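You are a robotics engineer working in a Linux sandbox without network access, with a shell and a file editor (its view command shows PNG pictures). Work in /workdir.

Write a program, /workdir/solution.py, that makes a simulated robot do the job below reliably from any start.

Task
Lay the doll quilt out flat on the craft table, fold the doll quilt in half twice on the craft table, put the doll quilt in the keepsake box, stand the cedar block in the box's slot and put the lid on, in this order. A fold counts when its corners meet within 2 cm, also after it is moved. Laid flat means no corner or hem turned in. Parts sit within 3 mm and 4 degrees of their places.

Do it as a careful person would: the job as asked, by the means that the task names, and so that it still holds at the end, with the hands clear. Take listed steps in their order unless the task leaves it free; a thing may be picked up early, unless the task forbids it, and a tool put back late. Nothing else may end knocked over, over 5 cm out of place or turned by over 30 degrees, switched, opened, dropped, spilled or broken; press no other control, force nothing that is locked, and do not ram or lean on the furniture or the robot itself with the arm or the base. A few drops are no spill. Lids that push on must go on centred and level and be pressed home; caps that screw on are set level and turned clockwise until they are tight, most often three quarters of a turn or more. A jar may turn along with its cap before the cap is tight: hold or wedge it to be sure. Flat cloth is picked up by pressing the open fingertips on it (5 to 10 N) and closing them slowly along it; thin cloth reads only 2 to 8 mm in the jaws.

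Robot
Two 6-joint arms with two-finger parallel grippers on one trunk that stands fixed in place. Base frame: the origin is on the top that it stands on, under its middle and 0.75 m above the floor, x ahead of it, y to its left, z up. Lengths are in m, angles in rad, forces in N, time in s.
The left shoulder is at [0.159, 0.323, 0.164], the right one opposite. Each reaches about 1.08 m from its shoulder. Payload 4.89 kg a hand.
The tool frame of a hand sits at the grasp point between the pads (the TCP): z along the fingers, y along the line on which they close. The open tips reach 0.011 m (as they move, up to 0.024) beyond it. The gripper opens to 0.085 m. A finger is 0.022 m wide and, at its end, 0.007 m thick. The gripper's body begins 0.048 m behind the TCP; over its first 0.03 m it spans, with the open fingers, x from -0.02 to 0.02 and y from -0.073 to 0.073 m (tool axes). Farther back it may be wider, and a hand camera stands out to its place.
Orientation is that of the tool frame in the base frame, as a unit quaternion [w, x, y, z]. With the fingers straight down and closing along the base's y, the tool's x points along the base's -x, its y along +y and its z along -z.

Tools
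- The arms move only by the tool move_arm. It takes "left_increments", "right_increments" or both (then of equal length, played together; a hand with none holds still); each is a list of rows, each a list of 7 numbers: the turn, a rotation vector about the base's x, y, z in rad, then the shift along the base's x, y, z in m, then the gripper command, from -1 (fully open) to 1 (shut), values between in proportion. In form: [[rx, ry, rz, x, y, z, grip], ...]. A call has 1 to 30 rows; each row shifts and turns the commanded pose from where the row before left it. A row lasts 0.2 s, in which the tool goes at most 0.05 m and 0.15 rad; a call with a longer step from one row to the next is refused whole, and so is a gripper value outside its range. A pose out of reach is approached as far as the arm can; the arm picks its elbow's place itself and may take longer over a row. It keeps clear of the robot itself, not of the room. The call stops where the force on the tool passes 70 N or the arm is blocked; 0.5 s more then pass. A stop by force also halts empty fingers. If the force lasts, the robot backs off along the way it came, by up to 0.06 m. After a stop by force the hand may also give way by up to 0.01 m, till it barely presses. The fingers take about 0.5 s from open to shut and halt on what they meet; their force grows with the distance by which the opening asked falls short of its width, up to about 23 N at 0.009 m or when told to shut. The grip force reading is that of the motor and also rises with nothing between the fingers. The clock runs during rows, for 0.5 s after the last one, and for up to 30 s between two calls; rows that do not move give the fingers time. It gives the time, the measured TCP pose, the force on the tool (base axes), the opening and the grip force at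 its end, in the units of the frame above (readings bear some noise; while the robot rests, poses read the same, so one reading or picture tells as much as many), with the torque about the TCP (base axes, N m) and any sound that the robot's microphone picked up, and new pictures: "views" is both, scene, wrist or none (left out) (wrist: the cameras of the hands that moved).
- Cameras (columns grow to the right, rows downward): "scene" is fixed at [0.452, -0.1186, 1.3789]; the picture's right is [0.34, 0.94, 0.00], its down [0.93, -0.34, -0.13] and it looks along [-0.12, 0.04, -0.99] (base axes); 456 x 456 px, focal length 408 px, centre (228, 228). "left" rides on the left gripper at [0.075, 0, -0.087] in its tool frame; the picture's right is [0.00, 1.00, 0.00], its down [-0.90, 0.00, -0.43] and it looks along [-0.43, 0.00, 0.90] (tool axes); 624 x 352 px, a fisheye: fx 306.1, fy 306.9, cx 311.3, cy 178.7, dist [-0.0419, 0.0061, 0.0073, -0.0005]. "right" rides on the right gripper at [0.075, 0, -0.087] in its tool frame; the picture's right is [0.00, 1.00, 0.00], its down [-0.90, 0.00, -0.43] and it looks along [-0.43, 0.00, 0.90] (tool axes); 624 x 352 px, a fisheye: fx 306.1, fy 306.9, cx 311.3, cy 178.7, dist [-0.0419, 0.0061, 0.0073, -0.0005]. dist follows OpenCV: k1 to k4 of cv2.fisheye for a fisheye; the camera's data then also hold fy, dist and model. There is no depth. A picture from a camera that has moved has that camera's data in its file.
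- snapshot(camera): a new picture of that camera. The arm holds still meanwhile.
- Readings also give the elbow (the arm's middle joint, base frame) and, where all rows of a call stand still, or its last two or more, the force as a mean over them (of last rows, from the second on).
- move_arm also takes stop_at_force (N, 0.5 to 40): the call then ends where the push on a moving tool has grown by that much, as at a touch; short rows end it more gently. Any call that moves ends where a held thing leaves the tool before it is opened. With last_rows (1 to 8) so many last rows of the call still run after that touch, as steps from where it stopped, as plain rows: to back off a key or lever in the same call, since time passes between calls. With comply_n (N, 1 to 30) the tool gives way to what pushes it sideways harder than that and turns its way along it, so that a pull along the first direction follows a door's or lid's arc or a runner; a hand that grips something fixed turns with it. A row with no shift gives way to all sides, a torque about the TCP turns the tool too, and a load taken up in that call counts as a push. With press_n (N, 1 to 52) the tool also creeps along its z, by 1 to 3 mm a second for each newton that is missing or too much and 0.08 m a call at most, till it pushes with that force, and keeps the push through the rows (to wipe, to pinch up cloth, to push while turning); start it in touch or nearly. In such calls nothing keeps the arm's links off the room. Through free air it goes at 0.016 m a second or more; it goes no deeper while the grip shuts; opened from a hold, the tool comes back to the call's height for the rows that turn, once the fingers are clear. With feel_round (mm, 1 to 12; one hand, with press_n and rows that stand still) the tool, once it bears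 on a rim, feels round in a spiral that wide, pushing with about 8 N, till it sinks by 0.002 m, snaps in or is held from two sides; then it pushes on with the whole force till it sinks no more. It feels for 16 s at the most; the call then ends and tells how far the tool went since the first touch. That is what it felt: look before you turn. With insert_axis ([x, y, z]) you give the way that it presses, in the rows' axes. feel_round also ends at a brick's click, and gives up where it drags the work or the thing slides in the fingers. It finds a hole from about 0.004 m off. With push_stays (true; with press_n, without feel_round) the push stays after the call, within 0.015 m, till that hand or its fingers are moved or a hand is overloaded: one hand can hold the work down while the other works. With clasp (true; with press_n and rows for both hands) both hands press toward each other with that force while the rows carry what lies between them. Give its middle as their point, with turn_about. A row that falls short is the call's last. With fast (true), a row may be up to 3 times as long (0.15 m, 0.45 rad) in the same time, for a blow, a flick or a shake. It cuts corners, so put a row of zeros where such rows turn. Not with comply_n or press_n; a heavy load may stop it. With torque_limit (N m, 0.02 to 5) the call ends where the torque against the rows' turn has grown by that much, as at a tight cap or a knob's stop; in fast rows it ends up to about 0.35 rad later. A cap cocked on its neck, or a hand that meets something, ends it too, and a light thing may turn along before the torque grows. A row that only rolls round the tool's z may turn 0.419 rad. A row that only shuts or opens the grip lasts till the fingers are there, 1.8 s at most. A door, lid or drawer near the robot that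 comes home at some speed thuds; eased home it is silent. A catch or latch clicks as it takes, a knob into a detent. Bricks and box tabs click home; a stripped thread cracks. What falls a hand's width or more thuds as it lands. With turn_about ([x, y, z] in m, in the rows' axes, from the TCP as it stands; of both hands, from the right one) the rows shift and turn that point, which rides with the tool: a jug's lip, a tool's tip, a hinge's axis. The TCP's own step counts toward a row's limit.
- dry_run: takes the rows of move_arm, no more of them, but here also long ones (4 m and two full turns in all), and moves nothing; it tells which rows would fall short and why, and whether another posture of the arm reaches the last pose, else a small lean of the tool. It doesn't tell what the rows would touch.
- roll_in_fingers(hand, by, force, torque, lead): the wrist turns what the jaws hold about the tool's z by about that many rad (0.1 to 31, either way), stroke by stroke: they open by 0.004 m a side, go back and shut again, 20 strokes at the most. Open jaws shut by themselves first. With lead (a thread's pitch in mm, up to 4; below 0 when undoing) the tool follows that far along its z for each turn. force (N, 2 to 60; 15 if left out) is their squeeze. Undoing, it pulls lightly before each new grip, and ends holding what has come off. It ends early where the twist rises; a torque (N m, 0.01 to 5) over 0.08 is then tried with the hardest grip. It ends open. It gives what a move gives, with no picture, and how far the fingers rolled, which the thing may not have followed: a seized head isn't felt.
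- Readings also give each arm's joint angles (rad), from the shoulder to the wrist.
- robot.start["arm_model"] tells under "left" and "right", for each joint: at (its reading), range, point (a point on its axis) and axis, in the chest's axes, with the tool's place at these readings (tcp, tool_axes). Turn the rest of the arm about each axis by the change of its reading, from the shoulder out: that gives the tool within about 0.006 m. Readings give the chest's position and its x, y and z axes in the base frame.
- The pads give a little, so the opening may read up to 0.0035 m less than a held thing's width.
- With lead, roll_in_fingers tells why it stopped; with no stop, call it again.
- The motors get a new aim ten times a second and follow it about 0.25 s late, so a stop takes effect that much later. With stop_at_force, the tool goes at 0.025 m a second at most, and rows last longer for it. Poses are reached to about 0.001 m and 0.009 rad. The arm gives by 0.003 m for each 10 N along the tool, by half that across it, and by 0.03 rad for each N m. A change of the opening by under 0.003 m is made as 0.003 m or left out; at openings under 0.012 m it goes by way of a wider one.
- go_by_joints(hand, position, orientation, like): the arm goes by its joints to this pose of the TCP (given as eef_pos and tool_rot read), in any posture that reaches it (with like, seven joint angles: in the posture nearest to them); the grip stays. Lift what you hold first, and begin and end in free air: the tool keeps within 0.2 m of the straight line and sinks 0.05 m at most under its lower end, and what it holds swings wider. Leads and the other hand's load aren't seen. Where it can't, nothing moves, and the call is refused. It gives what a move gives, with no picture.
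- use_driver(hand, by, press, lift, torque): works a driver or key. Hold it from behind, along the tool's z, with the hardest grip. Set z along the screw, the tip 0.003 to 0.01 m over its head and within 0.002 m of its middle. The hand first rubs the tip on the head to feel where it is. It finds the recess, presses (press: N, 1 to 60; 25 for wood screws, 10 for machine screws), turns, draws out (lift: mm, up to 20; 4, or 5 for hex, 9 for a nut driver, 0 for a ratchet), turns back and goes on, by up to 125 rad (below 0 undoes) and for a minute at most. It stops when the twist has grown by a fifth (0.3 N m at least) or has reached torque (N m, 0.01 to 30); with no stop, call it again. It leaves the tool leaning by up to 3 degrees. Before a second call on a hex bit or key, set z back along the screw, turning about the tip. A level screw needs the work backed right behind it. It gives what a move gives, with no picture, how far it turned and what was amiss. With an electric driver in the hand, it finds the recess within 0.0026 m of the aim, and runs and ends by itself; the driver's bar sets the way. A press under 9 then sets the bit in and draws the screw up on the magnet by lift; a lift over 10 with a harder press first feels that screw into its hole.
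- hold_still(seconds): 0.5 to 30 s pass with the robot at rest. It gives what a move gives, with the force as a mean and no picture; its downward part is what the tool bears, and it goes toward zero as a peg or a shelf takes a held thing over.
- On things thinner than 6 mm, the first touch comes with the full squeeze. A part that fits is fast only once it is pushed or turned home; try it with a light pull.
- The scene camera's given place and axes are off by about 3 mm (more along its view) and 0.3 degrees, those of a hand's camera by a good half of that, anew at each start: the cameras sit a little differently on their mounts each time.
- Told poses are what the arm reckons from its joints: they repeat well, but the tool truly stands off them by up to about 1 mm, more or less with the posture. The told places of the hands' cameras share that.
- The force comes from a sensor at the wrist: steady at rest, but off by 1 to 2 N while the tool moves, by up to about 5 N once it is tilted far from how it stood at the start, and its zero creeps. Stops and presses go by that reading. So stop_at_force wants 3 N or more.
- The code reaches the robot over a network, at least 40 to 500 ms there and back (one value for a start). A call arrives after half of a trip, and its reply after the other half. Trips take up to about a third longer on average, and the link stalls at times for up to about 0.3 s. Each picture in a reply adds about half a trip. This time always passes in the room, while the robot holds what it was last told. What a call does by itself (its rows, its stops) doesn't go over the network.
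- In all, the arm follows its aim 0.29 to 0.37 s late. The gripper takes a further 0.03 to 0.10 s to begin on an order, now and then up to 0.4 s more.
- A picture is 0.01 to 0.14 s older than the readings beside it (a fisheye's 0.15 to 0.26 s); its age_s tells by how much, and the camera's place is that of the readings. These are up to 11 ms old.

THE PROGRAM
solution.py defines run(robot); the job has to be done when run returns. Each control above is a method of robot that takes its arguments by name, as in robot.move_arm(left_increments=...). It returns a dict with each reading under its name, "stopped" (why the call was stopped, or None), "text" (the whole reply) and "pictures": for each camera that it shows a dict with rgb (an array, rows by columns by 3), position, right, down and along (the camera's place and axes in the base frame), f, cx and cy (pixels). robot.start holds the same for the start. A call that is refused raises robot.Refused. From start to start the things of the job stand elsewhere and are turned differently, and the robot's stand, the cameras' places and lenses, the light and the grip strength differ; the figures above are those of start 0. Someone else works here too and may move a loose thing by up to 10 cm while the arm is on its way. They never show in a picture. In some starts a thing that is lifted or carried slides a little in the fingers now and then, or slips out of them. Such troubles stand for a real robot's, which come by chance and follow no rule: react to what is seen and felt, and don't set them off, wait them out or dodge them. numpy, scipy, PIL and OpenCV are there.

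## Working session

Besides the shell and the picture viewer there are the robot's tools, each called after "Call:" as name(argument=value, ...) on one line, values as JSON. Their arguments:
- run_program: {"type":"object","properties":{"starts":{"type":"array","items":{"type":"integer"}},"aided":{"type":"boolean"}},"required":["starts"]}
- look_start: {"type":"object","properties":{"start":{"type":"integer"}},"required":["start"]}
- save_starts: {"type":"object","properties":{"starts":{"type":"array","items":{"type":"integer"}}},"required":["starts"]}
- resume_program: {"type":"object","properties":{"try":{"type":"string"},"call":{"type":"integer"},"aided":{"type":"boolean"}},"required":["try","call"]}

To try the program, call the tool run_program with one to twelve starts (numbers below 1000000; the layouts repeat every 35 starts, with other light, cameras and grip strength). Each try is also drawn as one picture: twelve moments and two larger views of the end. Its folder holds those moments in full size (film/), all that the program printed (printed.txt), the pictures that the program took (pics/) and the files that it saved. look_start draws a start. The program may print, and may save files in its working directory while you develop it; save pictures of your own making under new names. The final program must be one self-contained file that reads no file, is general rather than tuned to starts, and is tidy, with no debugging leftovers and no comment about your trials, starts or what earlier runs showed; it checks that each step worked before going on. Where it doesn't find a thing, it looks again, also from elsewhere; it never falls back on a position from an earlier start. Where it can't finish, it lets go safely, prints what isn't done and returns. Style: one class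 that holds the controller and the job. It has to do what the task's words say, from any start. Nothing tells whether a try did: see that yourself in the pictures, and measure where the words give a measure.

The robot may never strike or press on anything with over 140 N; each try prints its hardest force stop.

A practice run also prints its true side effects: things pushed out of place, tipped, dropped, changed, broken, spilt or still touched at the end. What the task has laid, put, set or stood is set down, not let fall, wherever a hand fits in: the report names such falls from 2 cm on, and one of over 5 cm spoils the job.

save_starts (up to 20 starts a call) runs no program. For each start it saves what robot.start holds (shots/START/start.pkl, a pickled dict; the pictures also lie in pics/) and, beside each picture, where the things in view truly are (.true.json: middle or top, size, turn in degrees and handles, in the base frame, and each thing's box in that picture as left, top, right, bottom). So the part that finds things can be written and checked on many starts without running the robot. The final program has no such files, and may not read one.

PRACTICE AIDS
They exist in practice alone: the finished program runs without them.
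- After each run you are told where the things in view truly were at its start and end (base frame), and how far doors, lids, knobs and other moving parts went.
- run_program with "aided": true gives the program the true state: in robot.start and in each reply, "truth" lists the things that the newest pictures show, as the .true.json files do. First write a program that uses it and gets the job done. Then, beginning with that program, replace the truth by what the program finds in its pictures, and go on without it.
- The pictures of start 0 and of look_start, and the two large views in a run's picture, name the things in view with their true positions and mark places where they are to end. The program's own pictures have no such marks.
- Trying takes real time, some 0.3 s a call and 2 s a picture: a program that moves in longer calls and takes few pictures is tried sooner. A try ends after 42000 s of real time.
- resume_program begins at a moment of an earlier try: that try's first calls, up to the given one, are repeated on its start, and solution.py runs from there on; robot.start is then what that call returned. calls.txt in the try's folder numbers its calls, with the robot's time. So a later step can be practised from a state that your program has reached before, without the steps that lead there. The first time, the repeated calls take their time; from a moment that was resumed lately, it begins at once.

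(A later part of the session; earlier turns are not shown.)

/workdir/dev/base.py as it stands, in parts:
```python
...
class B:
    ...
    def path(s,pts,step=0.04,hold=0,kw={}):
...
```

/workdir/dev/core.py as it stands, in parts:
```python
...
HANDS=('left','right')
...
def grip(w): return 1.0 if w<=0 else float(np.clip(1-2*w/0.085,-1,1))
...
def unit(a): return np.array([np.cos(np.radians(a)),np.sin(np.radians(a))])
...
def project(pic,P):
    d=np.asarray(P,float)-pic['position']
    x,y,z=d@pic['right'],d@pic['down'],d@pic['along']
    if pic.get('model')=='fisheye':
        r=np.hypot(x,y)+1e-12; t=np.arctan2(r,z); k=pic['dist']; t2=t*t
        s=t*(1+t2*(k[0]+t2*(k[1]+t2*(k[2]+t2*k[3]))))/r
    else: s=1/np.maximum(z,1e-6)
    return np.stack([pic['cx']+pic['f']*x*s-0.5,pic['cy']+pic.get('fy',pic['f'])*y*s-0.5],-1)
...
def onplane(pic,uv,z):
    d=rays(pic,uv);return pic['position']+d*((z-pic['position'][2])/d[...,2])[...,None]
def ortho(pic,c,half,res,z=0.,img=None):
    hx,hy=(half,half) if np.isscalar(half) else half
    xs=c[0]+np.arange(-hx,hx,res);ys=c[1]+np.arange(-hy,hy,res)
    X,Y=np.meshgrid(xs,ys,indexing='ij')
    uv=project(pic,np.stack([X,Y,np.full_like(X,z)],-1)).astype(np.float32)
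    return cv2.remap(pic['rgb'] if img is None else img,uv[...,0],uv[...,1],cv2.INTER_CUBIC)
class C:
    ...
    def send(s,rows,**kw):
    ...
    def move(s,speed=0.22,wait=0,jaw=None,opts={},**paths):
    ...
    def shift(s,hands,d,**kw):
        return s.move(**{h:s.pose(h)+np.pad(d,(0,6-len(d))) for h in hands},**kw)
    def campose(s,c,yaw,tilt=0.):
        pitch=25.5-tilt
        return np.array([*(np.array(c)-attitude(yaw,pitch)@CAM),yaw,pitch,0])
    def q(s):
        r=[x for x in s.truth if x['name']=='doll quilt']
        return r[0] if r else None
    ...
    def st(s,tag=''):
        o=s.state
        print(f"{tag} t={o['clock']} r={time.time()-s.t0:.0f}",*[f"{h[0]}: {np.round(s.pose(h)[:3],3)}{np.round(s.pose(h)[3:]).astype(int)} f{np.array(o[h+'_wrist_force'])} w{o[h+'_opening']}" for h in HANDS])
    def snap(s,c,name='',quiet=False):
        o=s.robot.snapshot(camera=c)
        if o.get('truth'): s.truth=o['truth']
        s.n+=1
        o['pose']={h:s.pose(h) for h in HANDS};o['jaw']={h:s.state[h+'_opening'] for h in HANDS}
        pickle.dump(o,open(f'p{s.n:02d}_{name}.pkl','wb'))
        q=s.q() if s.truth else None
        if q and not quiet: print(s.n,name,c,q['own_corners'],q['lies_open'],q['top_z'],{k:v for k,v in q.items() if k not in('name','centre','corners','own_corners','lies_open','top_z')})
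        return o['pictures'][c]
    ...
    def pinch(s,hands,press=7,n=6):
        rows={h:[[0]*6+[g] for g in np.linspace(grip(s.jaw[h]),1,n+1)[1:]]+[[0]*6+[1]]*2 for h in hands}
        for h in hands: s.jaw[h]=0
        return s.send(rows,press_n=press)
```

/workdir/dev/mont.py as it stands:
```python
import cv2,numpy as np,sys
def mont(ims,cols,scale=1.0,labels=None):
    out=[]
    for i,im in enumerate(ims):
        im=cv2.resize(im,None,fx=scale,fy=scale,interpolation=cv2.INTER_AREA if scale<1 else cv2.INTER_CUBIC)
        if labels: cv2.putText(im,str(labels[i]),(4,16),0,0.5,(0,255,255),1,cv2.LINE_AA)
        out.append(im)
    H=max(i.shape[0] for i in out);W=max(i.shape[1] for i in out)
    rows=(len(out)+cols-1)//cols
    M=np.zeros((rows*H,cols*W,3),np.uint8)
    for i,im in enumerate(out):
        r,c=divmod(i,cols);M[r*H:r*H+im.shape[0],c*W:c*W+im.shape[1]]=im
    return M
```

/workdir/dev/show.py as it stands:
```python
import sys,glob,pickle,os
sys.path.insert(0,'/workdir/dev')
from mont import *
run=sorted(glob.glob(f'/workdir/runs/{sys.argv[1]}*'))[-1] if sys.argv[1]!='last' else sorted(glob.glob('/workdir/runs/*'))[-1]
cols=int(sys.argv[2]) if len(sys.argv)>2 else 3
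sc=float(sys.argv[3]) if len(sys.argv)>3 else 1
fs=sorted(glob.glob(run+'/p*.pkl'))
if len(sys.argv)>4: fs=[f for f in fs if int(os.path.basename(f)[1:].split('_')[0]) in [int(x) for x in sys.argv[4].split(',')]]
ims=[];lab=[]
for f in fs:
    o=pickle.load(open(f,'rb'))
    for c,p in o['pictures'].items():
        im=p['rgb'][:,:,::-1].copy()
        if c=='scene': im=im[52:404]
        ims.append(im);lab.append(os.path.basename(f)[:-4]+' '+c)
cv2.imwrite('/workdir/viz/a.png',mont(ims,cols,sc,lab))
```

Call:
run_program(starts=[24,25,26,27,28,29,30,31,32,33,34], aided=true)

```text
start 24: the program ran to its end; ended at 34 s after 16 calls; force stops 0; side effects: none; picture: runs/010_start24/film.png
truly, at the start (base frame, m): doll quilt middle [0.47, 0.09, 0.022], its own corners [[0.489, 0.061, 0.001], [0.555, 0.187, 0.012], [0.491, 0.204, 0.001], [0.387, 0.016, 0.003]], 25% lying open; craft table top [0.34, 0.05, 0.0], turned 90.0 degrees; keepsake box top [0.551, -0.253, 0.006], turned -12.0 degrees; keepsake box middle [0.555, -0.234, 0.032], turned -12.0 degrees; cedar block middle [0.686, 0.367, 0.03], turned 96.0 degrees; keepsake box lid middle [0.401, 0.431, 0.022], turned -117.0 degrees; cedar block board middle [0.654, 0.357, 0.004], turned 76.0 degrees
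truly, at the end (base frame, m): doll quilt middle [0.47, 0.09, 0.022], its own corners [[0.489, 0.061, 0.001], [0.555, 0.187, 0.012], [0.491, 0.204, 0.001], [0.387, 0.016, 0.003]], 25% lying open; craft table top [0.34, 0.05, 0.0], turned 90.0 degrees; keepsake box top [0.551, -0.253, 0.006], turned -12.0 degrees; keepsake box middle [0.555, -0.234, 0.032], turned -12.0 degrees; cedar block middle [0.686, 0.367, 0.03], turned 96.0 degrees; keepsake box lid middle [0.401, 0.431, 0.022], turned -117.0 degrees; cedar block board middle [0.654, 0.357, 0.004], turned 76.0 degrees
 t=32.9 r=27 l: [0.45 0.5  0.3 ][0 0 0] f[-0.2 -0.7 -0.6] w0.0853 r: [0.47  0.181 0.189][90 26  0] f[0.2 0.4 0.4] w0.0853

start 25: the program ran to its end; ended at 23 s after 16 calls; force stops 0; side effects: none; picture: runs/010_start25/film.png
truly, at the start (base frame, m): doll quilt middle [0.417, 0.044, 0.02], its own corners [[0.438, 0.013, 0.001], [0.511, 0.097, 0.007], [0.396, 0.168, 0.001], [0.307, -0.068, 0.002]], 28% lying open; craft table top [0.34, 0.05, 0.0], turned 90.0 degrees; keepsake box top [0.467, -0.24, 0.006], turned -86.0 degrees; keepsake box middle [0.486, -0.239, 0.032], turned -86.0 degrees; cedar block middle [0.605, 0.406, 0.009], turned 96.0 degrees; keepsake box lid middle [0.407, 0.426, 0.022], turned -162.0 degrees
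truly, at the end (base frame, m): doll quilt middle [0.417, 0.044, 0.02], its own corners [[0.438, 0.013, 0.001], [0.511, 0.097, 0.007], [0.396, 0.168, 0.001], [0.307, -0.068, 0.002]], 28% lying open; craft table top [0.34, 0.05, 0.0], turned 90.0 degrees; keepsake box top [0.467, -0.24, 0.006], turned -86.0 degrees; keepsake box middle [0.486, -0.239, 0.032], turned -86.0 degrees; cedar block middle [0.605, 0.406, 0.009], turned 96.0 degrees; keepsake box lid middle [0.407, 0.426, 0.022], turned -162.0 degrees; cedar block board middle [0.679, 0.351, 0.004], turned 98.0 degrees
 t=22.8 r=20 l: [0.45  0.501 0.3  ][0 0 0] f[ 0.4 -0.2 -0.6] w0.0853 r: [0.417 0.135 0.189][90 25  0] f[-0.3 -1.   0.3] w0.0853

start 26: the program ran to its end; ended at 27 s after 16 calls; force stops 0; side effects: none; picture: runs/010_start26/film.png
truly, at the start (base frame, m): doll quilt middle [0.477, 0.092, 0.02], its own corners [[0.492, 0.048, 0.001], [0.572, 0.166, 0.016], [0.513, 0.234, 0.001], [0.388, 0.005, 0.005]], 31% lying open; craft table top [0.29, 0.1, 0.0], turned 90.0 degrees; keepsake box top [0.486, -0.168, 0.006], turned -16.0 degrees; keepsake box middle [0.491, -0.149, 0.032], turned -16.0 degrees; cedar block middle [0.681, 0.455, 0.009], turned -63.0 degrees; keepsake box lid middle [0.38, 0.484, 0.022], turned 99.0 degrees
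truly, at the end (base frame, m): doll quilt middle [0.477, 0.092, 0.02], its own corners [[0.492, 0.048, 0.001], [0.572, 0.166, 0.016], [0.513, 0.234, 0.001], [0.388, 0.005, 0.005]], 31% lying open; craft table top [0.29, 0.1, 0.0], turned 90.0 degrees; keepsake box top [0.486, -0.168, 0.006], turned -16.0 degrees; keepsake box middle [0.491, -0.149, 0.032], turned -16.0 degrees; cedar block middle [0.681, 0.455, 0.009], turned -63.0 degrees; keepsake box lid middle [0.38, 0.484, 0.022], turned 99.0 degrees; cedar block board middle [0.612, 0.438, 0.004], turned 96.0 degrees
 t=26.5 r=24 l: [0.451 0.5   0.301][0 0 0] f[-0.4 -0.9  0.2] w0.0853 r: [0.478 0.182 0.189][90 26  0] f[ 0.3 -0.5 -0.5] w0.0853

start 27: the program ran to its end; ended at 26 s after 16 calls; force stops 0; side effects: none; picture: runs/010_start27/film.png
truly, at the start (base frame, m): doll quilt middle [0.377, 0.151, 0.026], its own corners [[0.394, 0.124, 0.001], [0.467, 0.248, 0.014], [0.379, 0.25, 0.001], [0.316, 0.055, 0.003]], 22% lying open; craft table top [0.29, 0.1, 0.0], turned 90.0 degrees; keepsake box top [0.474, -0.304, 0.006], turned 93.0 degrees; keepsake box middle [0.455, -0.305, 0.032], turned 93.0 degrees; cedar block middle [0.594, 0.458, 0.03], turned -154.0 degrees; keepsake box lid middle [0.371, 0.471, 0.022], turned 167.0 degrees; cedar block board middle [0.597, 0.452, 0.004], turned 69.0 degrees
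truly, at the end (base frame, m): doll quilt middle [0.377, 0.151, 0.026], its own corners [[0.394, 0.124, 0.001], [0.467, 0.248, 0.014], [0.379, 0.25, 0.001], [0.316, 0.055, 0.003]], 22% lying open; craft table top [0.29, 0.1, 0.0], turned 90.0 degrees; keepsake box top [0.474, -0.304, 0.006], turned 93.0 degrees; keepsake box middle [0.455, -0.305, 0.032], turned 93.0 degrees; cedar block middle [0.594, 0.458, 0.03], turned -154.0 degrees; keepsake box lid middle [0.371, 0.471, 0.022], turned 167.0 degrees; cedar block board middle [0.597, 0.452, 0.004], turned 69.0 degrees
 t=25.3 r=21 l: [0.448 0.5   0.301][0 0 0] f[-0.3 -0.4  0. ] w0.0852 r: [0.379 0.242 0.189][90 26  0] f[-0.7  0.3  0.4] w0.0852

start 28: the program ran to its end; ended at 26 s after 16 calls; force stops 0; side effects: none; picture: runs/010_start28/film.png
truly, at the start (base frame, m): doll quilt middle [0.355, 0.069, 0.024], its own corners [[0.38, 0.041, 0.001], [0.452, 0.135, 0.012], [0.328, 0.18, 0.001], [0.336, -0.036, 0.002]], 21% lying open; craft table top [0.29, 0.1, 0.0], turned 90.0 degrees; keepsake box top [0.483, -0.188, 0.006], turned 92.0 degrees; keepsake box middle [0.464, -0.189, 0.032], turned 92.0 degrees; cedar block middle [0.547, 0.337, 0.009], turned -62.0 degrees; keepsake box lid middle [0.352, 0.474, 0.022], turned 102.0 degrees
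truly, at the end (base frame, m): doll quilt middle [0.355, 0.069, 0.024], its own corners [[0.38, 0.041, 0.001], [0.452, 0.135, 0.012], [0.328, 0.18, 0.001], [0.336, -0.036, 0.002]], 21% lying open; keepsake box top [0.483, -0.188, 0.006], turned 92.0 degrees; keepsake box middle [0.464, -0.189, 0.032], turned 92.0 degrees; cedar block middle [0.547, 0.337, 0.009], turned -62.0 degrees; keepsake box lid middle [0.352, 0.474, 0.022], turned 102.0 degrees; cedar block board middle [0.614, 0.392, 0.004], turned 84.0 degrees
 t=25.3 r=23 l: [0.451 0.5   0.3  ][0 0 0] f[-0.4 -0.4 -0.9] w0.0852 r: [0.354 0.158 0.189][90 25  0] f[-0.3 -1.  -0.4] w0.0852

start 29: the program ran to its end; ended at 27 s after 16 calls; force stops 0; side effects: none; picture: runs/010_start29/film.png
truly, at the start (base frame, m): doll quilt middle [0.446, 0.144, 0.023], its own corners [[0.459, 0.111, 0.001], [0.554, 0.213, 0.015], [0.463, 0.222, 0.001], [0.365, 0.061, 0.004]], 26% lying open; craft table top [0.29, 0.1, 0.0], turned 90.0 degrees; keepsake box top [0.432, -0.247, 0.006], turned 1.0 degrees; keepsake box middle [0.432, -0.228, 0.032], turned 1.0 degrees; cedar block middle [0.652, 0.371, 0.03], turned 115.0 degrees; keepsake box lid middle [0.367, 0.468, 0.022], turned 35.0 degrees
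truly, at the end (base frame, m): doll quilt middle [0.446, 0.144, 0.023], its own corners [[0.459, 0.111, 0.001], [0.554, 0.213, 0.015], [0.463, 0.222, 0.001], [0.365, 0.061, 0.004]], 26% lying open; craft table top [0.29, 0.1, 0.0], turned 90.0 degrees; keepsake box top [0.369, -0.296, 0.006], turned 0.0 degrees; keepsake box middle [0.369, -0.277, 0.032], turned 0.0 degrees; cedar block middle [0.652, 0.371, 0.03], turned 115.0 degrees; keepsake box lid middle [0.367, 0.468, 0.022], turned 35.0 degrees; cedar block board middle [0.628, 0.415, 0.004], turned 86.0 degrees
 t=26.6 r=22 l: [0.45 0.5  0.3 ][0 0 0] f[-0.2 -0.6 -0.3] w0.0853 r: [0.447 0.234 0.189][90 25  0] f[ 0.4 -1.1  0.8] w0.0853

start 30: the program ran to its end; ended at 29 s after 16 calls; force stops 0; side effects: none; picture: runs/010_start30/film.png
truly, at the start (base frame, m): doll quilt middle [0.475, 0.082, 0.021], its own corners [[0.492, 0.044, 0.001], [0.585, 0.103, 0.002], [0.505, 0.143, 0.001], [0.376, 0.038, 0.001]], 28% lying open; craft table top [0.29, 0.1, 0.0], turned 90.0 degrees; keepsake box top [0.45, -0.246, 0.006], turned -71.0 degrees; keepsake box middle [0.468, -0.24, 0.032], turned -71.0 degrees; cedar block middle [0.628, 0.393, 0.03], turned -36.0 degrees; keepsake box lid middle [0.355, 0.468, 0.022], turned -142.0 degrees; cedar block board middle [0.626, 0.438, 0.004], turned 83.0 degrees
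truly, at the end (base frame, m): doll quilt middle [0.475, 0.082, 0.021], its own corners [[0.492, 0.044, 0.001], [0.585, 0.103, 0.002], [0.505, 0.143, 0.001], [0.376, 0.038, 0.001]], 28% lying open; craft table top [0.29, 0.1, 0.0], turned 90.0 degrees; keepsake box top [0.45, -0.246, 0.006], turned -71.0 degrees; keepsake box middle [0.468, -0.24, 0.032], turned -71.0 degrees; cedar block middle [0.628, 0.393, 0.03], turned -36.0 degrees; keepsake box lid middle [0.355, 0.468, 0.022], turned -142.0 degrees; cedar block board middle [0.626, 0.438, 0.004], turned 83.0 degrees
 t=28.1 r=23 l: [0.45  0.499 0.301][0 0 0] f[ 0.4  1.  -0.1] w0.0853 r: [0.476 0.171 0.19 ][90 25  0] f[-0.3  1.5  0.2] w0.0853

start 31: the program ran to its end; ended at 28 s after 16 calls; force stops 0; side effects: none; picture: runs/010_start31/film.png
truly, at the start (base frame, m): doll quilt middle [0.408, 0.044, 0.021], its own corners [[0.422, 0.023, 0.001], [0.496, 0.139, 0.018], [0.42, 0.165, 0.001], [0.329, -0.071, 0.002]], 26% lying open; craft table top [0.29, 0.1, 0.0], turned 90.0 degrees; keepsake box top [0.452, -0.285, 0.006], turned -174.0 degrees; keepsake box middle [0.454, -0.303, 0.032], turned -174.0 degrees; cedar block middle [0.608, 0.41, 0.03], turned 37.0 degrees; keepsake box lid middle [0.354, 0.48, 0.022], turned -83.0 degrees; cedar block board middle [0.624, 0.384, 0.004], turned 94.0 degrees
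truly, at the end (base frame, m): doll quilt middle [0.408, 0.044, 0.021], its own corners [[0.422, 0.023, 0.001], [0.496, 0.139, 0.018], [0.42, 0.165, 0.001], [0.329, -0.071, 0.002]], 26% lying open; craft table top [0.29, 0.1, 0.0], turned 90.0 degrees; keepsake box top [0.452, -0.285, 0.006], turned -174.0 degrees; keepsake box middle [0.454, -0.303, 0.032], turned -174.0 degrees; cedar block middle [0.608, 0.41, 0.03], turned 37.0 degrees; keepsake box lid middle [0.354, 0.48, 0.022], turned -83.0 degrees; cedar block board middle [0.624, 0.384, 0.004], turned 94.0 degrees
 t=27.4 r=23 l: [0.451 0.499 0.299][0 0 0] f[-0.5 -0.7  0.6] w0.0853 r: [0.409 0.134 0.19 ][90 26  0] f[ 1.1 -1.2  0.6] w0.0853

start 32: the program ran to its end; ended at 23 s after 16 calls; force stops 0; side effects: none; picture: runs/010_start32/film.png
truly, at the start (base frame, m): doll quilt middle [0.498, 0.019, 0.021], its own corners [[0.518, -0.013, 0.001], [0.598, 0.064, 0.005], [0.521, 0.103, 0.001], [0.411, -0.092, 0.02]], 28% lying open; craft table top [0.34, 0.05, 0.0], turned 90.0 degrees; keepsake box top [0.5, -0.218, 0.006], turned -84.0 degrees; keepsake box middle [0.519, -0.216, 0.032], turned -84.0 degrees; cedar block middle [0.682, 0.364, 0.03], turned 45.0 degrees; keepsake box lid middle [0.405, 0.44, 0.022], turned 61.0 degrees; cedar block board middle [0.67, 0.335, 0.004], turned 86.0 degrees
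truly, at the end (base frame, m): doll quilt middle [0.498, 0.019, 0.021], its own corners [[0.518, -0.013, 0.001], [0.598, 0.064, 0.005], [0.521, 0.103, 0.001], [0.411, -0.092, 0.02]], 28% lying open; craft table top [0.34, 0.05, 0.0], turned 90.0 degrees; keepsake box top [0.5, -0.218, 0.006], turned -84.0 degrees; keepsake box middle [0.519, -0.216, 0.032], turned -84.0 degrees; cedar block middle [0.682, 0.364, 0.03], turned 45.0 degrees; keepsake box lid middle [0.405, 0.44, 0.022], turned 61.0 degrees; cedar block board middle [0.67, 0.335, 0.004], turned 86.0 degrees
 t=22.8 r=20 l: [0.45  0.499 0.3  ][0 0 0] f[-0.2  0.2 -0.2] w0.0851 r: [0.498 0.109 0.19 ][90 26  0] f[ 0.3 -0.4  0.8] w0.0851

start 33: the program ran to its end; ended at 33 s after 16 calls; force stops 0; side effects: none; picture: runs/010_start33/film.png
truly, at the start (base frame, m): doll quilt middle [0.399, 0.094, 0.021], its own corners [[0.416, 0.063, 0.001], [0.49, 0.186, 0.006], [0.415, 0.185, 0.018], [0.318, -0.018, 0.002]], 30% lying open; craft table top [0.34, 0.05, 0.0], turned 90.0 degrees; keepsake box top [0.569, -0.223, 0.006], turned 82.0 degrees; keepsake box middle [0.55, -0.22, 0.032], turned 82.0 degrees; cedar block middle [0.718, 0.287, 0.009], turned 26.0 degrees; keepsake box lid middle [0.41, 0.416, 0.022], turned -39.0 degrees; cedar block board middle [0.676, 0.361, 0.004], turned 79.0 degrees
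truly, at the end (base frame, m): doll quilt middle [0.399, 0.094, 0.021], its own corners [[0.416, 0.063, 0.001], [0.49, 0.186, 0.006], [0.415, 0.185, 0.018], [0.318, -0.018, 0.002]], 30% lying open; keepsake box top [0.48, -0.232, 0.006], turned 82.0 degrees; keepsake box middle [0.461, -0.229, 0.032], turned 82.0 degrees; cedar block middle [0.718, 0.287, 0.009], turned 26.0 degrees; keepsake box lid middle [0.41, 0.416, 0.022], turned -39.0 degrees; cedar block board middle [0.676, 0.361, 0.004], turned 79.0 degrees
 t=31.9 r=25 l: [0.45 0.5  0.3 ][0 0 0] f[ 0.  -0.9 -0.1] w0.0851 r: [0.398 0.185 0.189][90 25  0] f[-0.5  0.8  0.8] w0.0851

start 34: the program ran to its end; ended at 29 s after 16 calls; force stops 0; side effects: none; picture: runs/010_start34/film.png
truly, at the start (base frame, m): doll quilt middle [0.413, 0.143, 0.021], its own corners [[0.436, 0.11, 0.001], [0.52, 0.166, 0.022], [0.419, 0.262, 0.001], [0.341, 0.099, 0.001]], 27% lying open; craft table top [0.29, 0.1, 0.0], turned 90.0 degrees; keepsake box top [0.468, -0.236, 0.006], turned -135.0 degrees; keepsake box middle [0.482, -0.25, 0.032], turned -135.0 degrees; cedar block middle [0.651, 0.353, 0.022], turned -11.0 degrees; keepsake box lid middle [0.385, 0.486, 0.022], turned -26.0 degrees; cedar block board middle [0.625, 0.419, 0.004], turned 93.0 degrees
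truly, at the end (base frame, m): doll quilt middle [0.413, 0.143, 0.021], its own corners [[0.436, 0.11, 0.001], [0.52, 0.166, 0.022], [0.419, 0.262, 0.001], [0.341, 0.099, 0.001]], 27% lying open; craft table top [0.29, 0.1, 0.0], turned 90.0 degrees; keepsake box top [0.468, -0.236, 0.006], turned -135.0 degrees; keepsake box middle [0.482, -0.25, 0.032], turned -135.0 degrees; cedar block middle [0.651, 0.353, 0.022], turned -11.0 degrees; keepsake box lid middle [0.385, 0.486, 0.022], turned -26.0 degrees; cedar block board middle [0.625, 0.419, 0.004], turned 93.0 degrees
 t=28.1 r=24 l: [0.451 0.5   0.3  ][0 0 0] f[0.7 0.7 0.4] w0.0852 r: [0.413 0.232 0.188][90 26  0] f[ 0.4 -0.8  0.9] w0.0852
```

```bash
cd /workdir; cat > dev/data.py <<'E'
import sys,glob,pickle,os
sys.path.insert(0,'/workdir/dev')
from core import *
from mont import *
def sv(i,n):
    d=glob.glob(f'/workdir/runs/00[89]_start{i}')+glob.glob(f'/workdir/runs/010_start{i}')
    o=pickle.load(open(glob.glob(d[0]+f'/p{n:02d}*.pkl')[0],'rb'))
    return next(iter(o['pictures'].values())),o
def svT(i):
    T={}
    for n in range(1,10):
        for x in sv(i,n)[1]['truth']:
            T[x['name']+('' if 'centre' in x else ' top')]=x
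    return T
E
python3 - <<'E'
import sys;sys.path.insert(0,'dev')
from data import *
ims=[]
for i in range(35):
    p,o=sv(i,8);q=svT(i)['doll quilt']
    c=q['centre'];im=ortho(p,c,0.16,0.00105,0.01)[:,:,::-1].copy()
    for k,x in enumerate(q['own_corners']):
        u=onplane(p,project(p,x),0.01)
        cv2.putText(im,str(k),(int((u[1]-c[1]+0.16)/0.00105),int((u[0]-c[0]+0.16)/0.00105)),0,0.4,(0,255,0),1)
    ims.append(im)
cv2.imwrite('viz/a.png',mont(ims,6,1,list(range(35))))
E
```

```text
(no output)
```

View /workdir/viz/a.png

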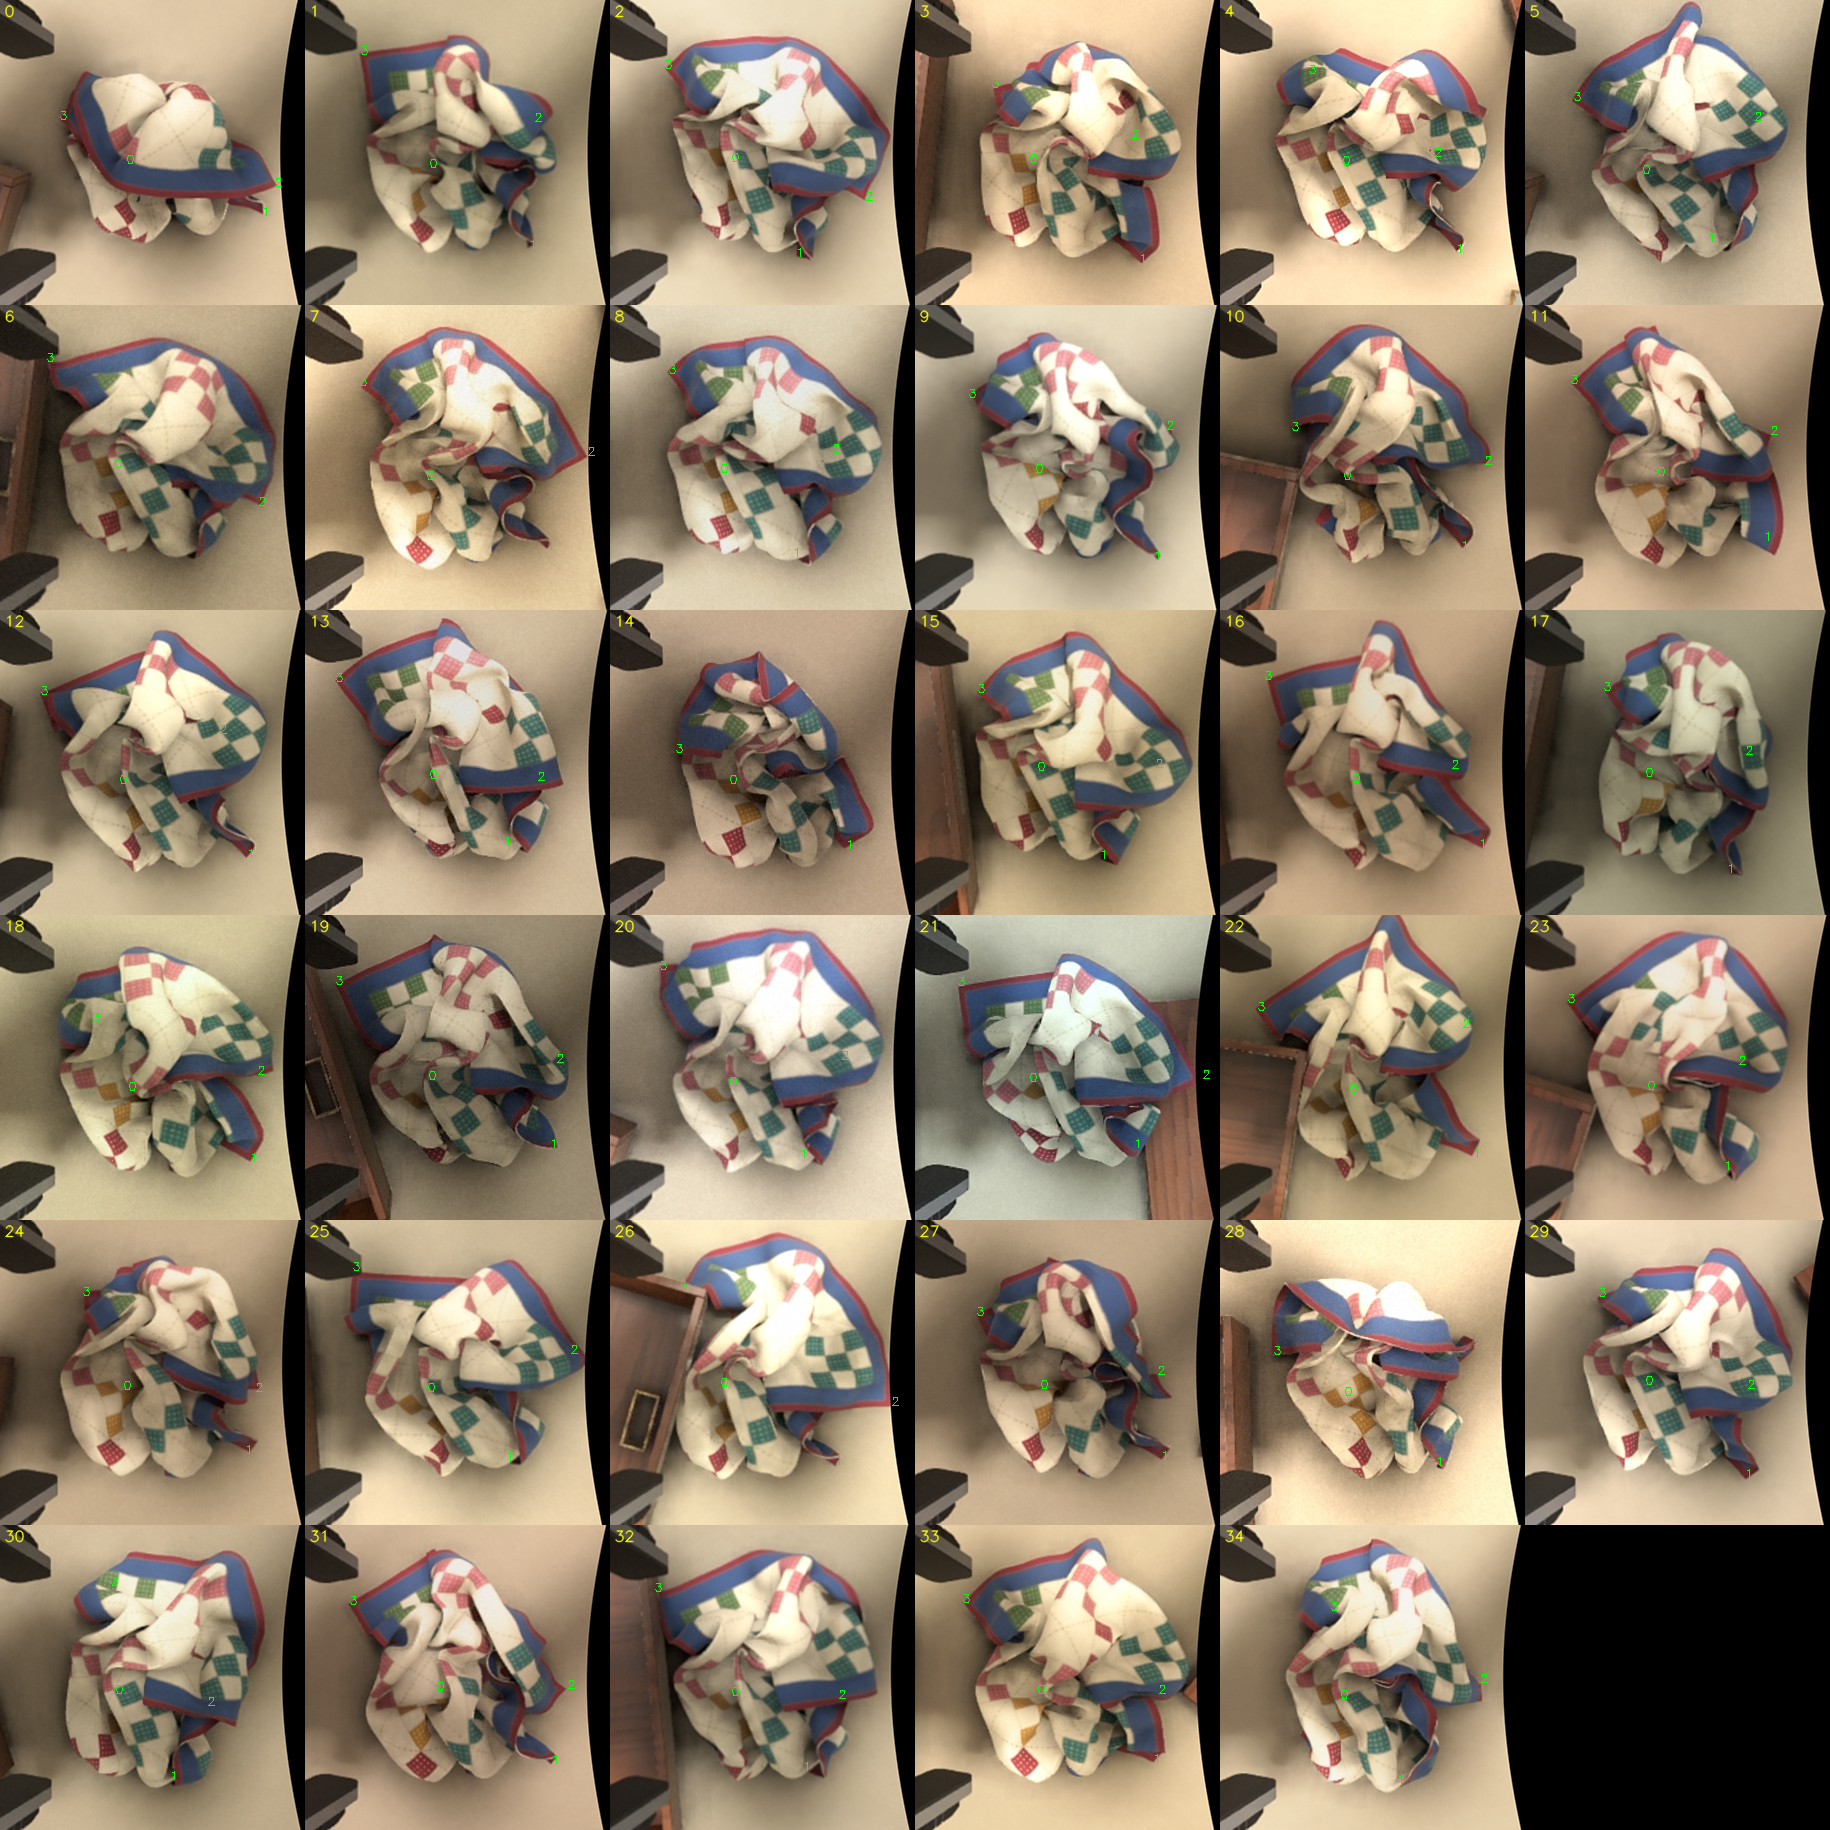

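```bash
cd /workdir
cat > solution.py <<'E'
import sys;sys.path.insert(0,'/workdir/dev')
from core import *
def run(robot):
    b=C(robot)
    c=np.array(b.q()['own_corners'])
    pl=c[2,:2]+0.035*unit(-102);pr=c[3,:2]+0.035*unit(79)
    b.move(left=[*pl,0.1,-102],right=[*pr,0.1,79],jaw=0.045)
    b.move(left=[*pl,0.03,-102],right=[*pr,0.03,79],speed=0.1)
    b.pinch(HANDS);b.st('pinched')
    y=0.08;w=0.125
    b.move(left=[[*pl,0.1,-102],[0.45,y+w,0.38,-45]],right=[[*pr,0.1,79],[0.45,y-w,0.38,45]]);b.st()
    b.snap('scene','hang')
    for k in range(4):
        w+=0.005
        b.move(left=[0.52,y+w,0.38,-45],right=[0.52,y-w,0.38,45],wait=2);b.st()
    b.snap('scene','hang')
    w=0.135
    b.move(left=[[0.52,y+w,0.34,-45],[0.44,y+w,0.28,-45],[0.19,y+w,0.04,-45],[0.17,y+w,0.03,-45]],right=[[0.52,y-w,0.34,45],[0.44,y-w,0.28,45],[0.19,y-w,0.04,45],[0.17,y-w,0.03,45]],speed=0.15);b.st()
    b.snap('left','down');b.snap('right','down')
    b.shift(HANDS,[0,0,0],jaw=0.05,wait=2)
    b.shift(HANDS,[0,0,0.1])
    b.snap('left','up');b.snap('right','up')
    b.move(left=b.campose([0.42,y,0.48],0),right=[0.35,-0.35,0.3,45],jaw=0.085)
    b.snap('left','laid');b.st()
E
```

```text
(no output)
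```

Call:
run_program(starts=[31], aided=true)

```text
start 31: the program ran to its end; ended at 35 s after 19 calls; force stops 0; side effects: none; picture: runs/011_start31/film.png
truly, at the start (base frame, m): doll quilt middle [0.408, 0.044, 0.021], its own corners [[0.422, 0.023, 0.001], [0.496, 0.139, 0.018], [0.42, 0.165, 0.001], [0.329, -0.071, 0.002]], 26% lying open; craft table top [0.29, 0.1, 0.0], turned 90.0 degrees; keepsake box top [0.452, -0.285, 0.006], turned -174.0 degrees; keepsake box middle [0.454, -0.303, 0.032], turned -174.0 degrees; cedar block middle [0.608, 0.41, 0.03], turned 37.0 degrees; keepsake box lid middle [0.354, 0.48, 0.022], turned -83.0 degrees; cedar block board middle [0.624, 0.384, 0.004], turned 94.0 degrees
truly, at the end (base frame, m): doll quilt middle [0.402, 0.165, 0.014], its own corners [[0.465, 0.09, 0.001], [0.475, 0.256, 0.03], [0.151, 0.214, 0.001], [0.422, 0.188, 0.001]], 36% lying open; craft table top [0.29, 0.1, 0.0], turned 90.0 degrees; keepsake box top [0.452, -0.285, 0.006], turned -174.0 degrees; keepsake box middle [0.454, -0.303, 0.032], turned -174.0 degrees; cedar block middle [0.608, 0.41, 0.03], turned 37.0 degrees; keepsake box lid middle [0.354, 0.48, 0.022], turned -83.0 degrees
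pinched t=13.6 r=42 l: [0.413 0.131 0.026][-102   -1    0] f[0.9 0.5 7.3] w0.0027 r: [ 0.337 -0.036  0.026][79  0  0] f[ 2.2 -0.8  6.4] w0.0
 t=16.5 r=55 l: [0.45  0.206 0.378][-45   0   0] f[1.  0.2 0.1] w0.0027 r: [ 0.45  -0.045  0.376][45  0  1] f[-0.2 -0.3 -1.2] w0.0
1 hang scene [[0.435, 0.068, 0.001], [0.531, 0.208, 0.059], [0.43, 0.238, 0.353], [0.489, 0.234, 0.085]] 0.15 0.382 {}
 t=18.4 r=63 l: [0.52  0.209 0.38 ][-45   0   0] f[-0.3 -0.5 -0.4] w0.0027 r: [ 0.52 -0.05  0.38][45  0  0] f[-0.8 -0.8 -0.7] w0.0
 t=19.8 r=69 l: [0.52  0.215 0.38 ][-45   0   0] f[-0.6 -0.6 -0.4] w0.0027 r: [ 0.52  -0.054  0.38 ][45  0  0] f[-0.9  0.2 -0.2] w0.0
 t=21.3 r=73 l: [0.52 0.22 0.38][-45   0   0] f[-0.6 -0.4  0.3] w0.0027 r: [ 0.52 -0.06  0.38][45  0  0] f[-0.4 -0.2 -0.8] w0.0
 t=22.7 r=79 l: [0.52  0.224 0.38 ][-45   0   0] f[-0.3 -0.6  0.1] w0.0027 r: [ 0.52  -0.065  0.38 ][45  0  0] f[-0.3  0.4 -1.1] w0.0
2 hang scene [[0.467, 0.095, 0.001], [0.589, 0.224, 0.057], [0.501, 0.257, 0.355], [0.554, 0.254, 0.083]] 0.14 0.384 {}
   ! left hand out of reach, approached as far as the arm can: row 19 (row 19: the arm would meet the robot's body; short by 0.017 m and 0.0 rad)
 t=27.6 r=98 l: [0.185 0.215 0.038][-45   0   0] f[ 0.7 -0.3 -0.5] w0.0027 r: [ 0.17  -0.056  0.03 ][45  0  0] f[ 0.  -1.  -0.8] w0.0
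3 down left [[0.465, 0.09, 0.001], [0.474, 0.257, 0.03], [0.182, 0.243, 0.028], [0.422, 0.188, 0.001]] 0.35 0.05 {}
4 down right [[0.465, 0.09, 0.001], [0.474, 0.257, 0.03], [0.182, 0.244, 0.028], [0.422, 0.188, 0.001]] 0.35 0.05 {}
5 up left [[0.465, 0.09, 0.001], [0.475, 0.256, 0.03], [0.151, 0.214, 0.001], [0.422, 0.188, 0.001]] 0.36 0.049 {}
6 up right [[0.465, 0.09, 0.001], [0.475, 0.256, 0.03], [0.151, 0.214, 0.001], [0.422, 0.188, 0.001]] 0.36 0.049 {}
7 laid left [[0.465, 0.09, 0.001], [0.475, 0.256, 0.03], [0.151, 0.214, 0.001], [0.422, 0.188, 0.001]] 0.36 0.049 {}
 t=34.7 r=111 l: [0.451 0.08  0.368][ 0 25  0] f[ 0.5 -0.9 -0.9] w0.0853 r: [ 0.35 -0.35  0.3 ][45  0  0] f[-0.5  0.  -0.7] w0.0853
```

```bash
cd /workdir; python3 dev/show.py last 3 0.8; head -5 runs/011*/printed.txt
```

```text
pinched t=13.6 r=42 l: [0.413 0.131 0.026][-102   -1    0] f[0.9 0.5 7.3] w0.0027 r: [ 0.337 -0.036  0.026][79  0  0] f[ 2.2 -0.8  6.4] w0.0
 t=16.5 r=55 l: [0.45  0.206 0.378][-45   0   0] f[1.  0.2 0.1] w0.0027 r: [ 0.45  -0.045  0.376][45  0  1] f[-0.2 -0.3 -1.2] w0.0
1 hang scene [[0.435, 0.068, 0.001], [0.531, 0.208, 0.059], [0.43, 0.238, 0.353], [0.489, 0.234, 0.085]] 0.15 0.382 {}
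 t=18.4 r=63 l: [0.52  0.209 0.38 ][-45   0   0] f[-0.3 -0.5 -0.4] w0.0027 r: [ 0.52 -0.05  0.38][45  0  0] f[-0.8 -0.8 -0.7] w0.0
 t=19.8 r=69 l: [0.52  0.215 0.38 ][-45   0   0] f[-0.6 -0.6 -0.4] w0.0027 r: [ 0.52  -0.054  0.38 ][45  0  0] f[-0.9  0.2 -0.2] w0.0
```

View /workdir/viz/a.png

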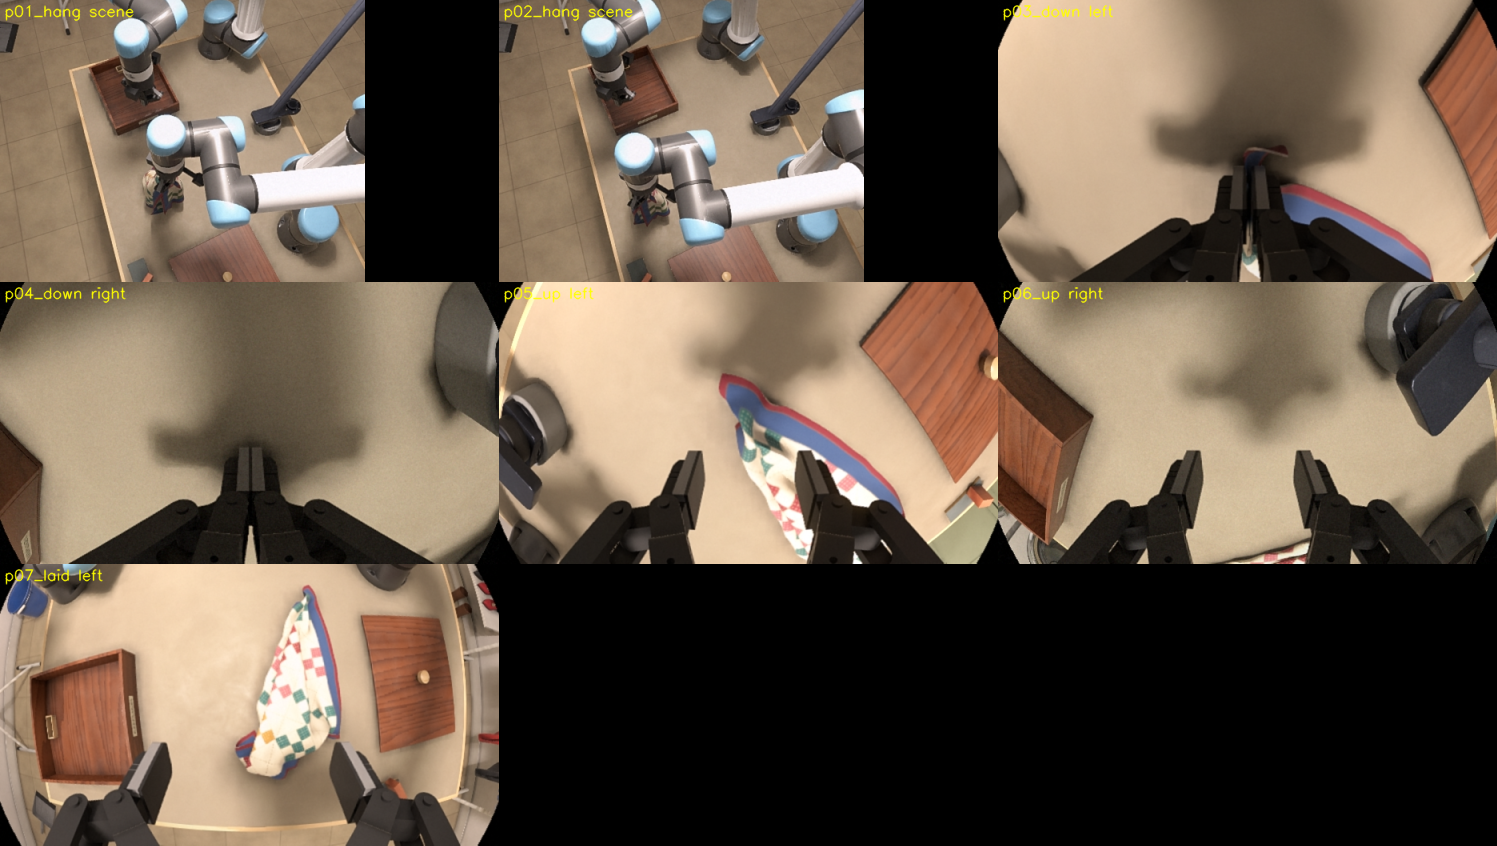

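```bash
cd /workdir; cat > solution.py <<'E'
import sys;sys.path.insert(0,'/workdir/dev')
from core import *
import re
def run(robot):
    k=int(re.search(r'start(\d+)',os.getcwd()).group(1))//35
    d,w,press,n=[(.035,.045,7,6),(.035,.045,10,6),(.035,.035,7,6),(.045,.06,7,6),(.045,.045,7,6),(.035,.045,7,15),(.035,.045,7,1),(.045,.06,10,12)][k]
    b=C(robot)
    for t in range(3):
        c=np.array(b.q()['own_corners'])
        pl=c[2,:2]+d*unit(-102);pr=c[3,:2]+d*unit(79)
        b.move(left=[*pl,0.1,-102],right=[*pr,0.1,79],jaw=w)
        b.move(left=[*pl,0.03,-102],right=[*pr,0.03,79],speed=0.1)
        b.send({h:[[0]*6+[grip(w)]]*4 for h in HANDS},press_n=press)
        b.snap('right','touch',1)
        b.pinch(HANDS,press,n);print(d,w,press,n,[b.state[h+'_opening'] for h in HANDS],b.state['clock'])
        b.snap('right','pinch',1)
        if min(b.state[h+'_opening'] for h in HANDS)>0.001: break
        b.shift(HANDS,[0,0,0.01],jaw=w,wait=2);b.shift(HANDS,[0,0,0.05]);b.snap('right','again',1)
        d+=0.008;w+=0.008
    y=0.05;w=0.125-(d-0.035)*0.7
    b.move(left=[[*pl,0.1,-102],[0.5,y+w,0.38,-45]],right=[[*pr,0.1,79],[0.5,y-w,0.38,45]])
    w+=0.01
    b.move(left=[0.55,y+w,0.38,-45],right=[0.55,y-w,0.38,45],wait=2);b.st()
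    b.snap('scene','hang')
    b.move(left=[[0.55,y+w,0.34,-45],[0.47,y+w,0.28,-45],[0.22,y+w,0.04,-45],[0.2,y+w,0.03,-45]],right=[[0.55,y-w,0.34,45],[0.47,y-w,0.28,45],[0.22,y-w,0.04,45],[0.2,y-w,0.03,45]],speed=0.15)
    b.shift(HANDS,[0,0,0],jaw=0.05,wait=2)
    b.shift(HANDS,[0,0,0.1])
    b.move(left=b.campose([0.45,y,0.48],0),right=[0.35,-0.35,0.3,45],jaw=0.085)
    b.snap('left','laid')
E
cat > dev/grid.py <<'E'
import sys,glob,pickle,os,re
sys.path.insert(0,'/workdir/dev')
from mont import *
# grid.py RUN pattern cols scale
runs=sorted(glob.glob(f'/workdir/runs/{sys.argv[1]}*'),key=lambda d:int(re.search(r'start(\d+)',d).group(1)))
ims=[];lab=[]
for run in runs:
  for f in sorted(glob.glob(run+'/p*.pkl')):
    if not re.search(sys.argv[2],os.path.basename(f)): continue
    o=pickle.load(open(f,'rb'))
    for c,p in o['pictures'].items():
        im=p['rgb'][:,:,::-1].copy()
        if c=='scene': im=im[52:404]
        elif len(sys.argv)>5: im=im[:,int(sys.argv[5]):-int(sys.argv[5])]
        ims.append(im);lab.append(run.split('start')[1]+' '+os.path.basename(f)[:-4])
cv2.imwrite('/workdir/viz/a.png',mont(ims,int(sys.argv[3]),float(sys.argv[4]),lab))
E
```

```text
(no output)
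```

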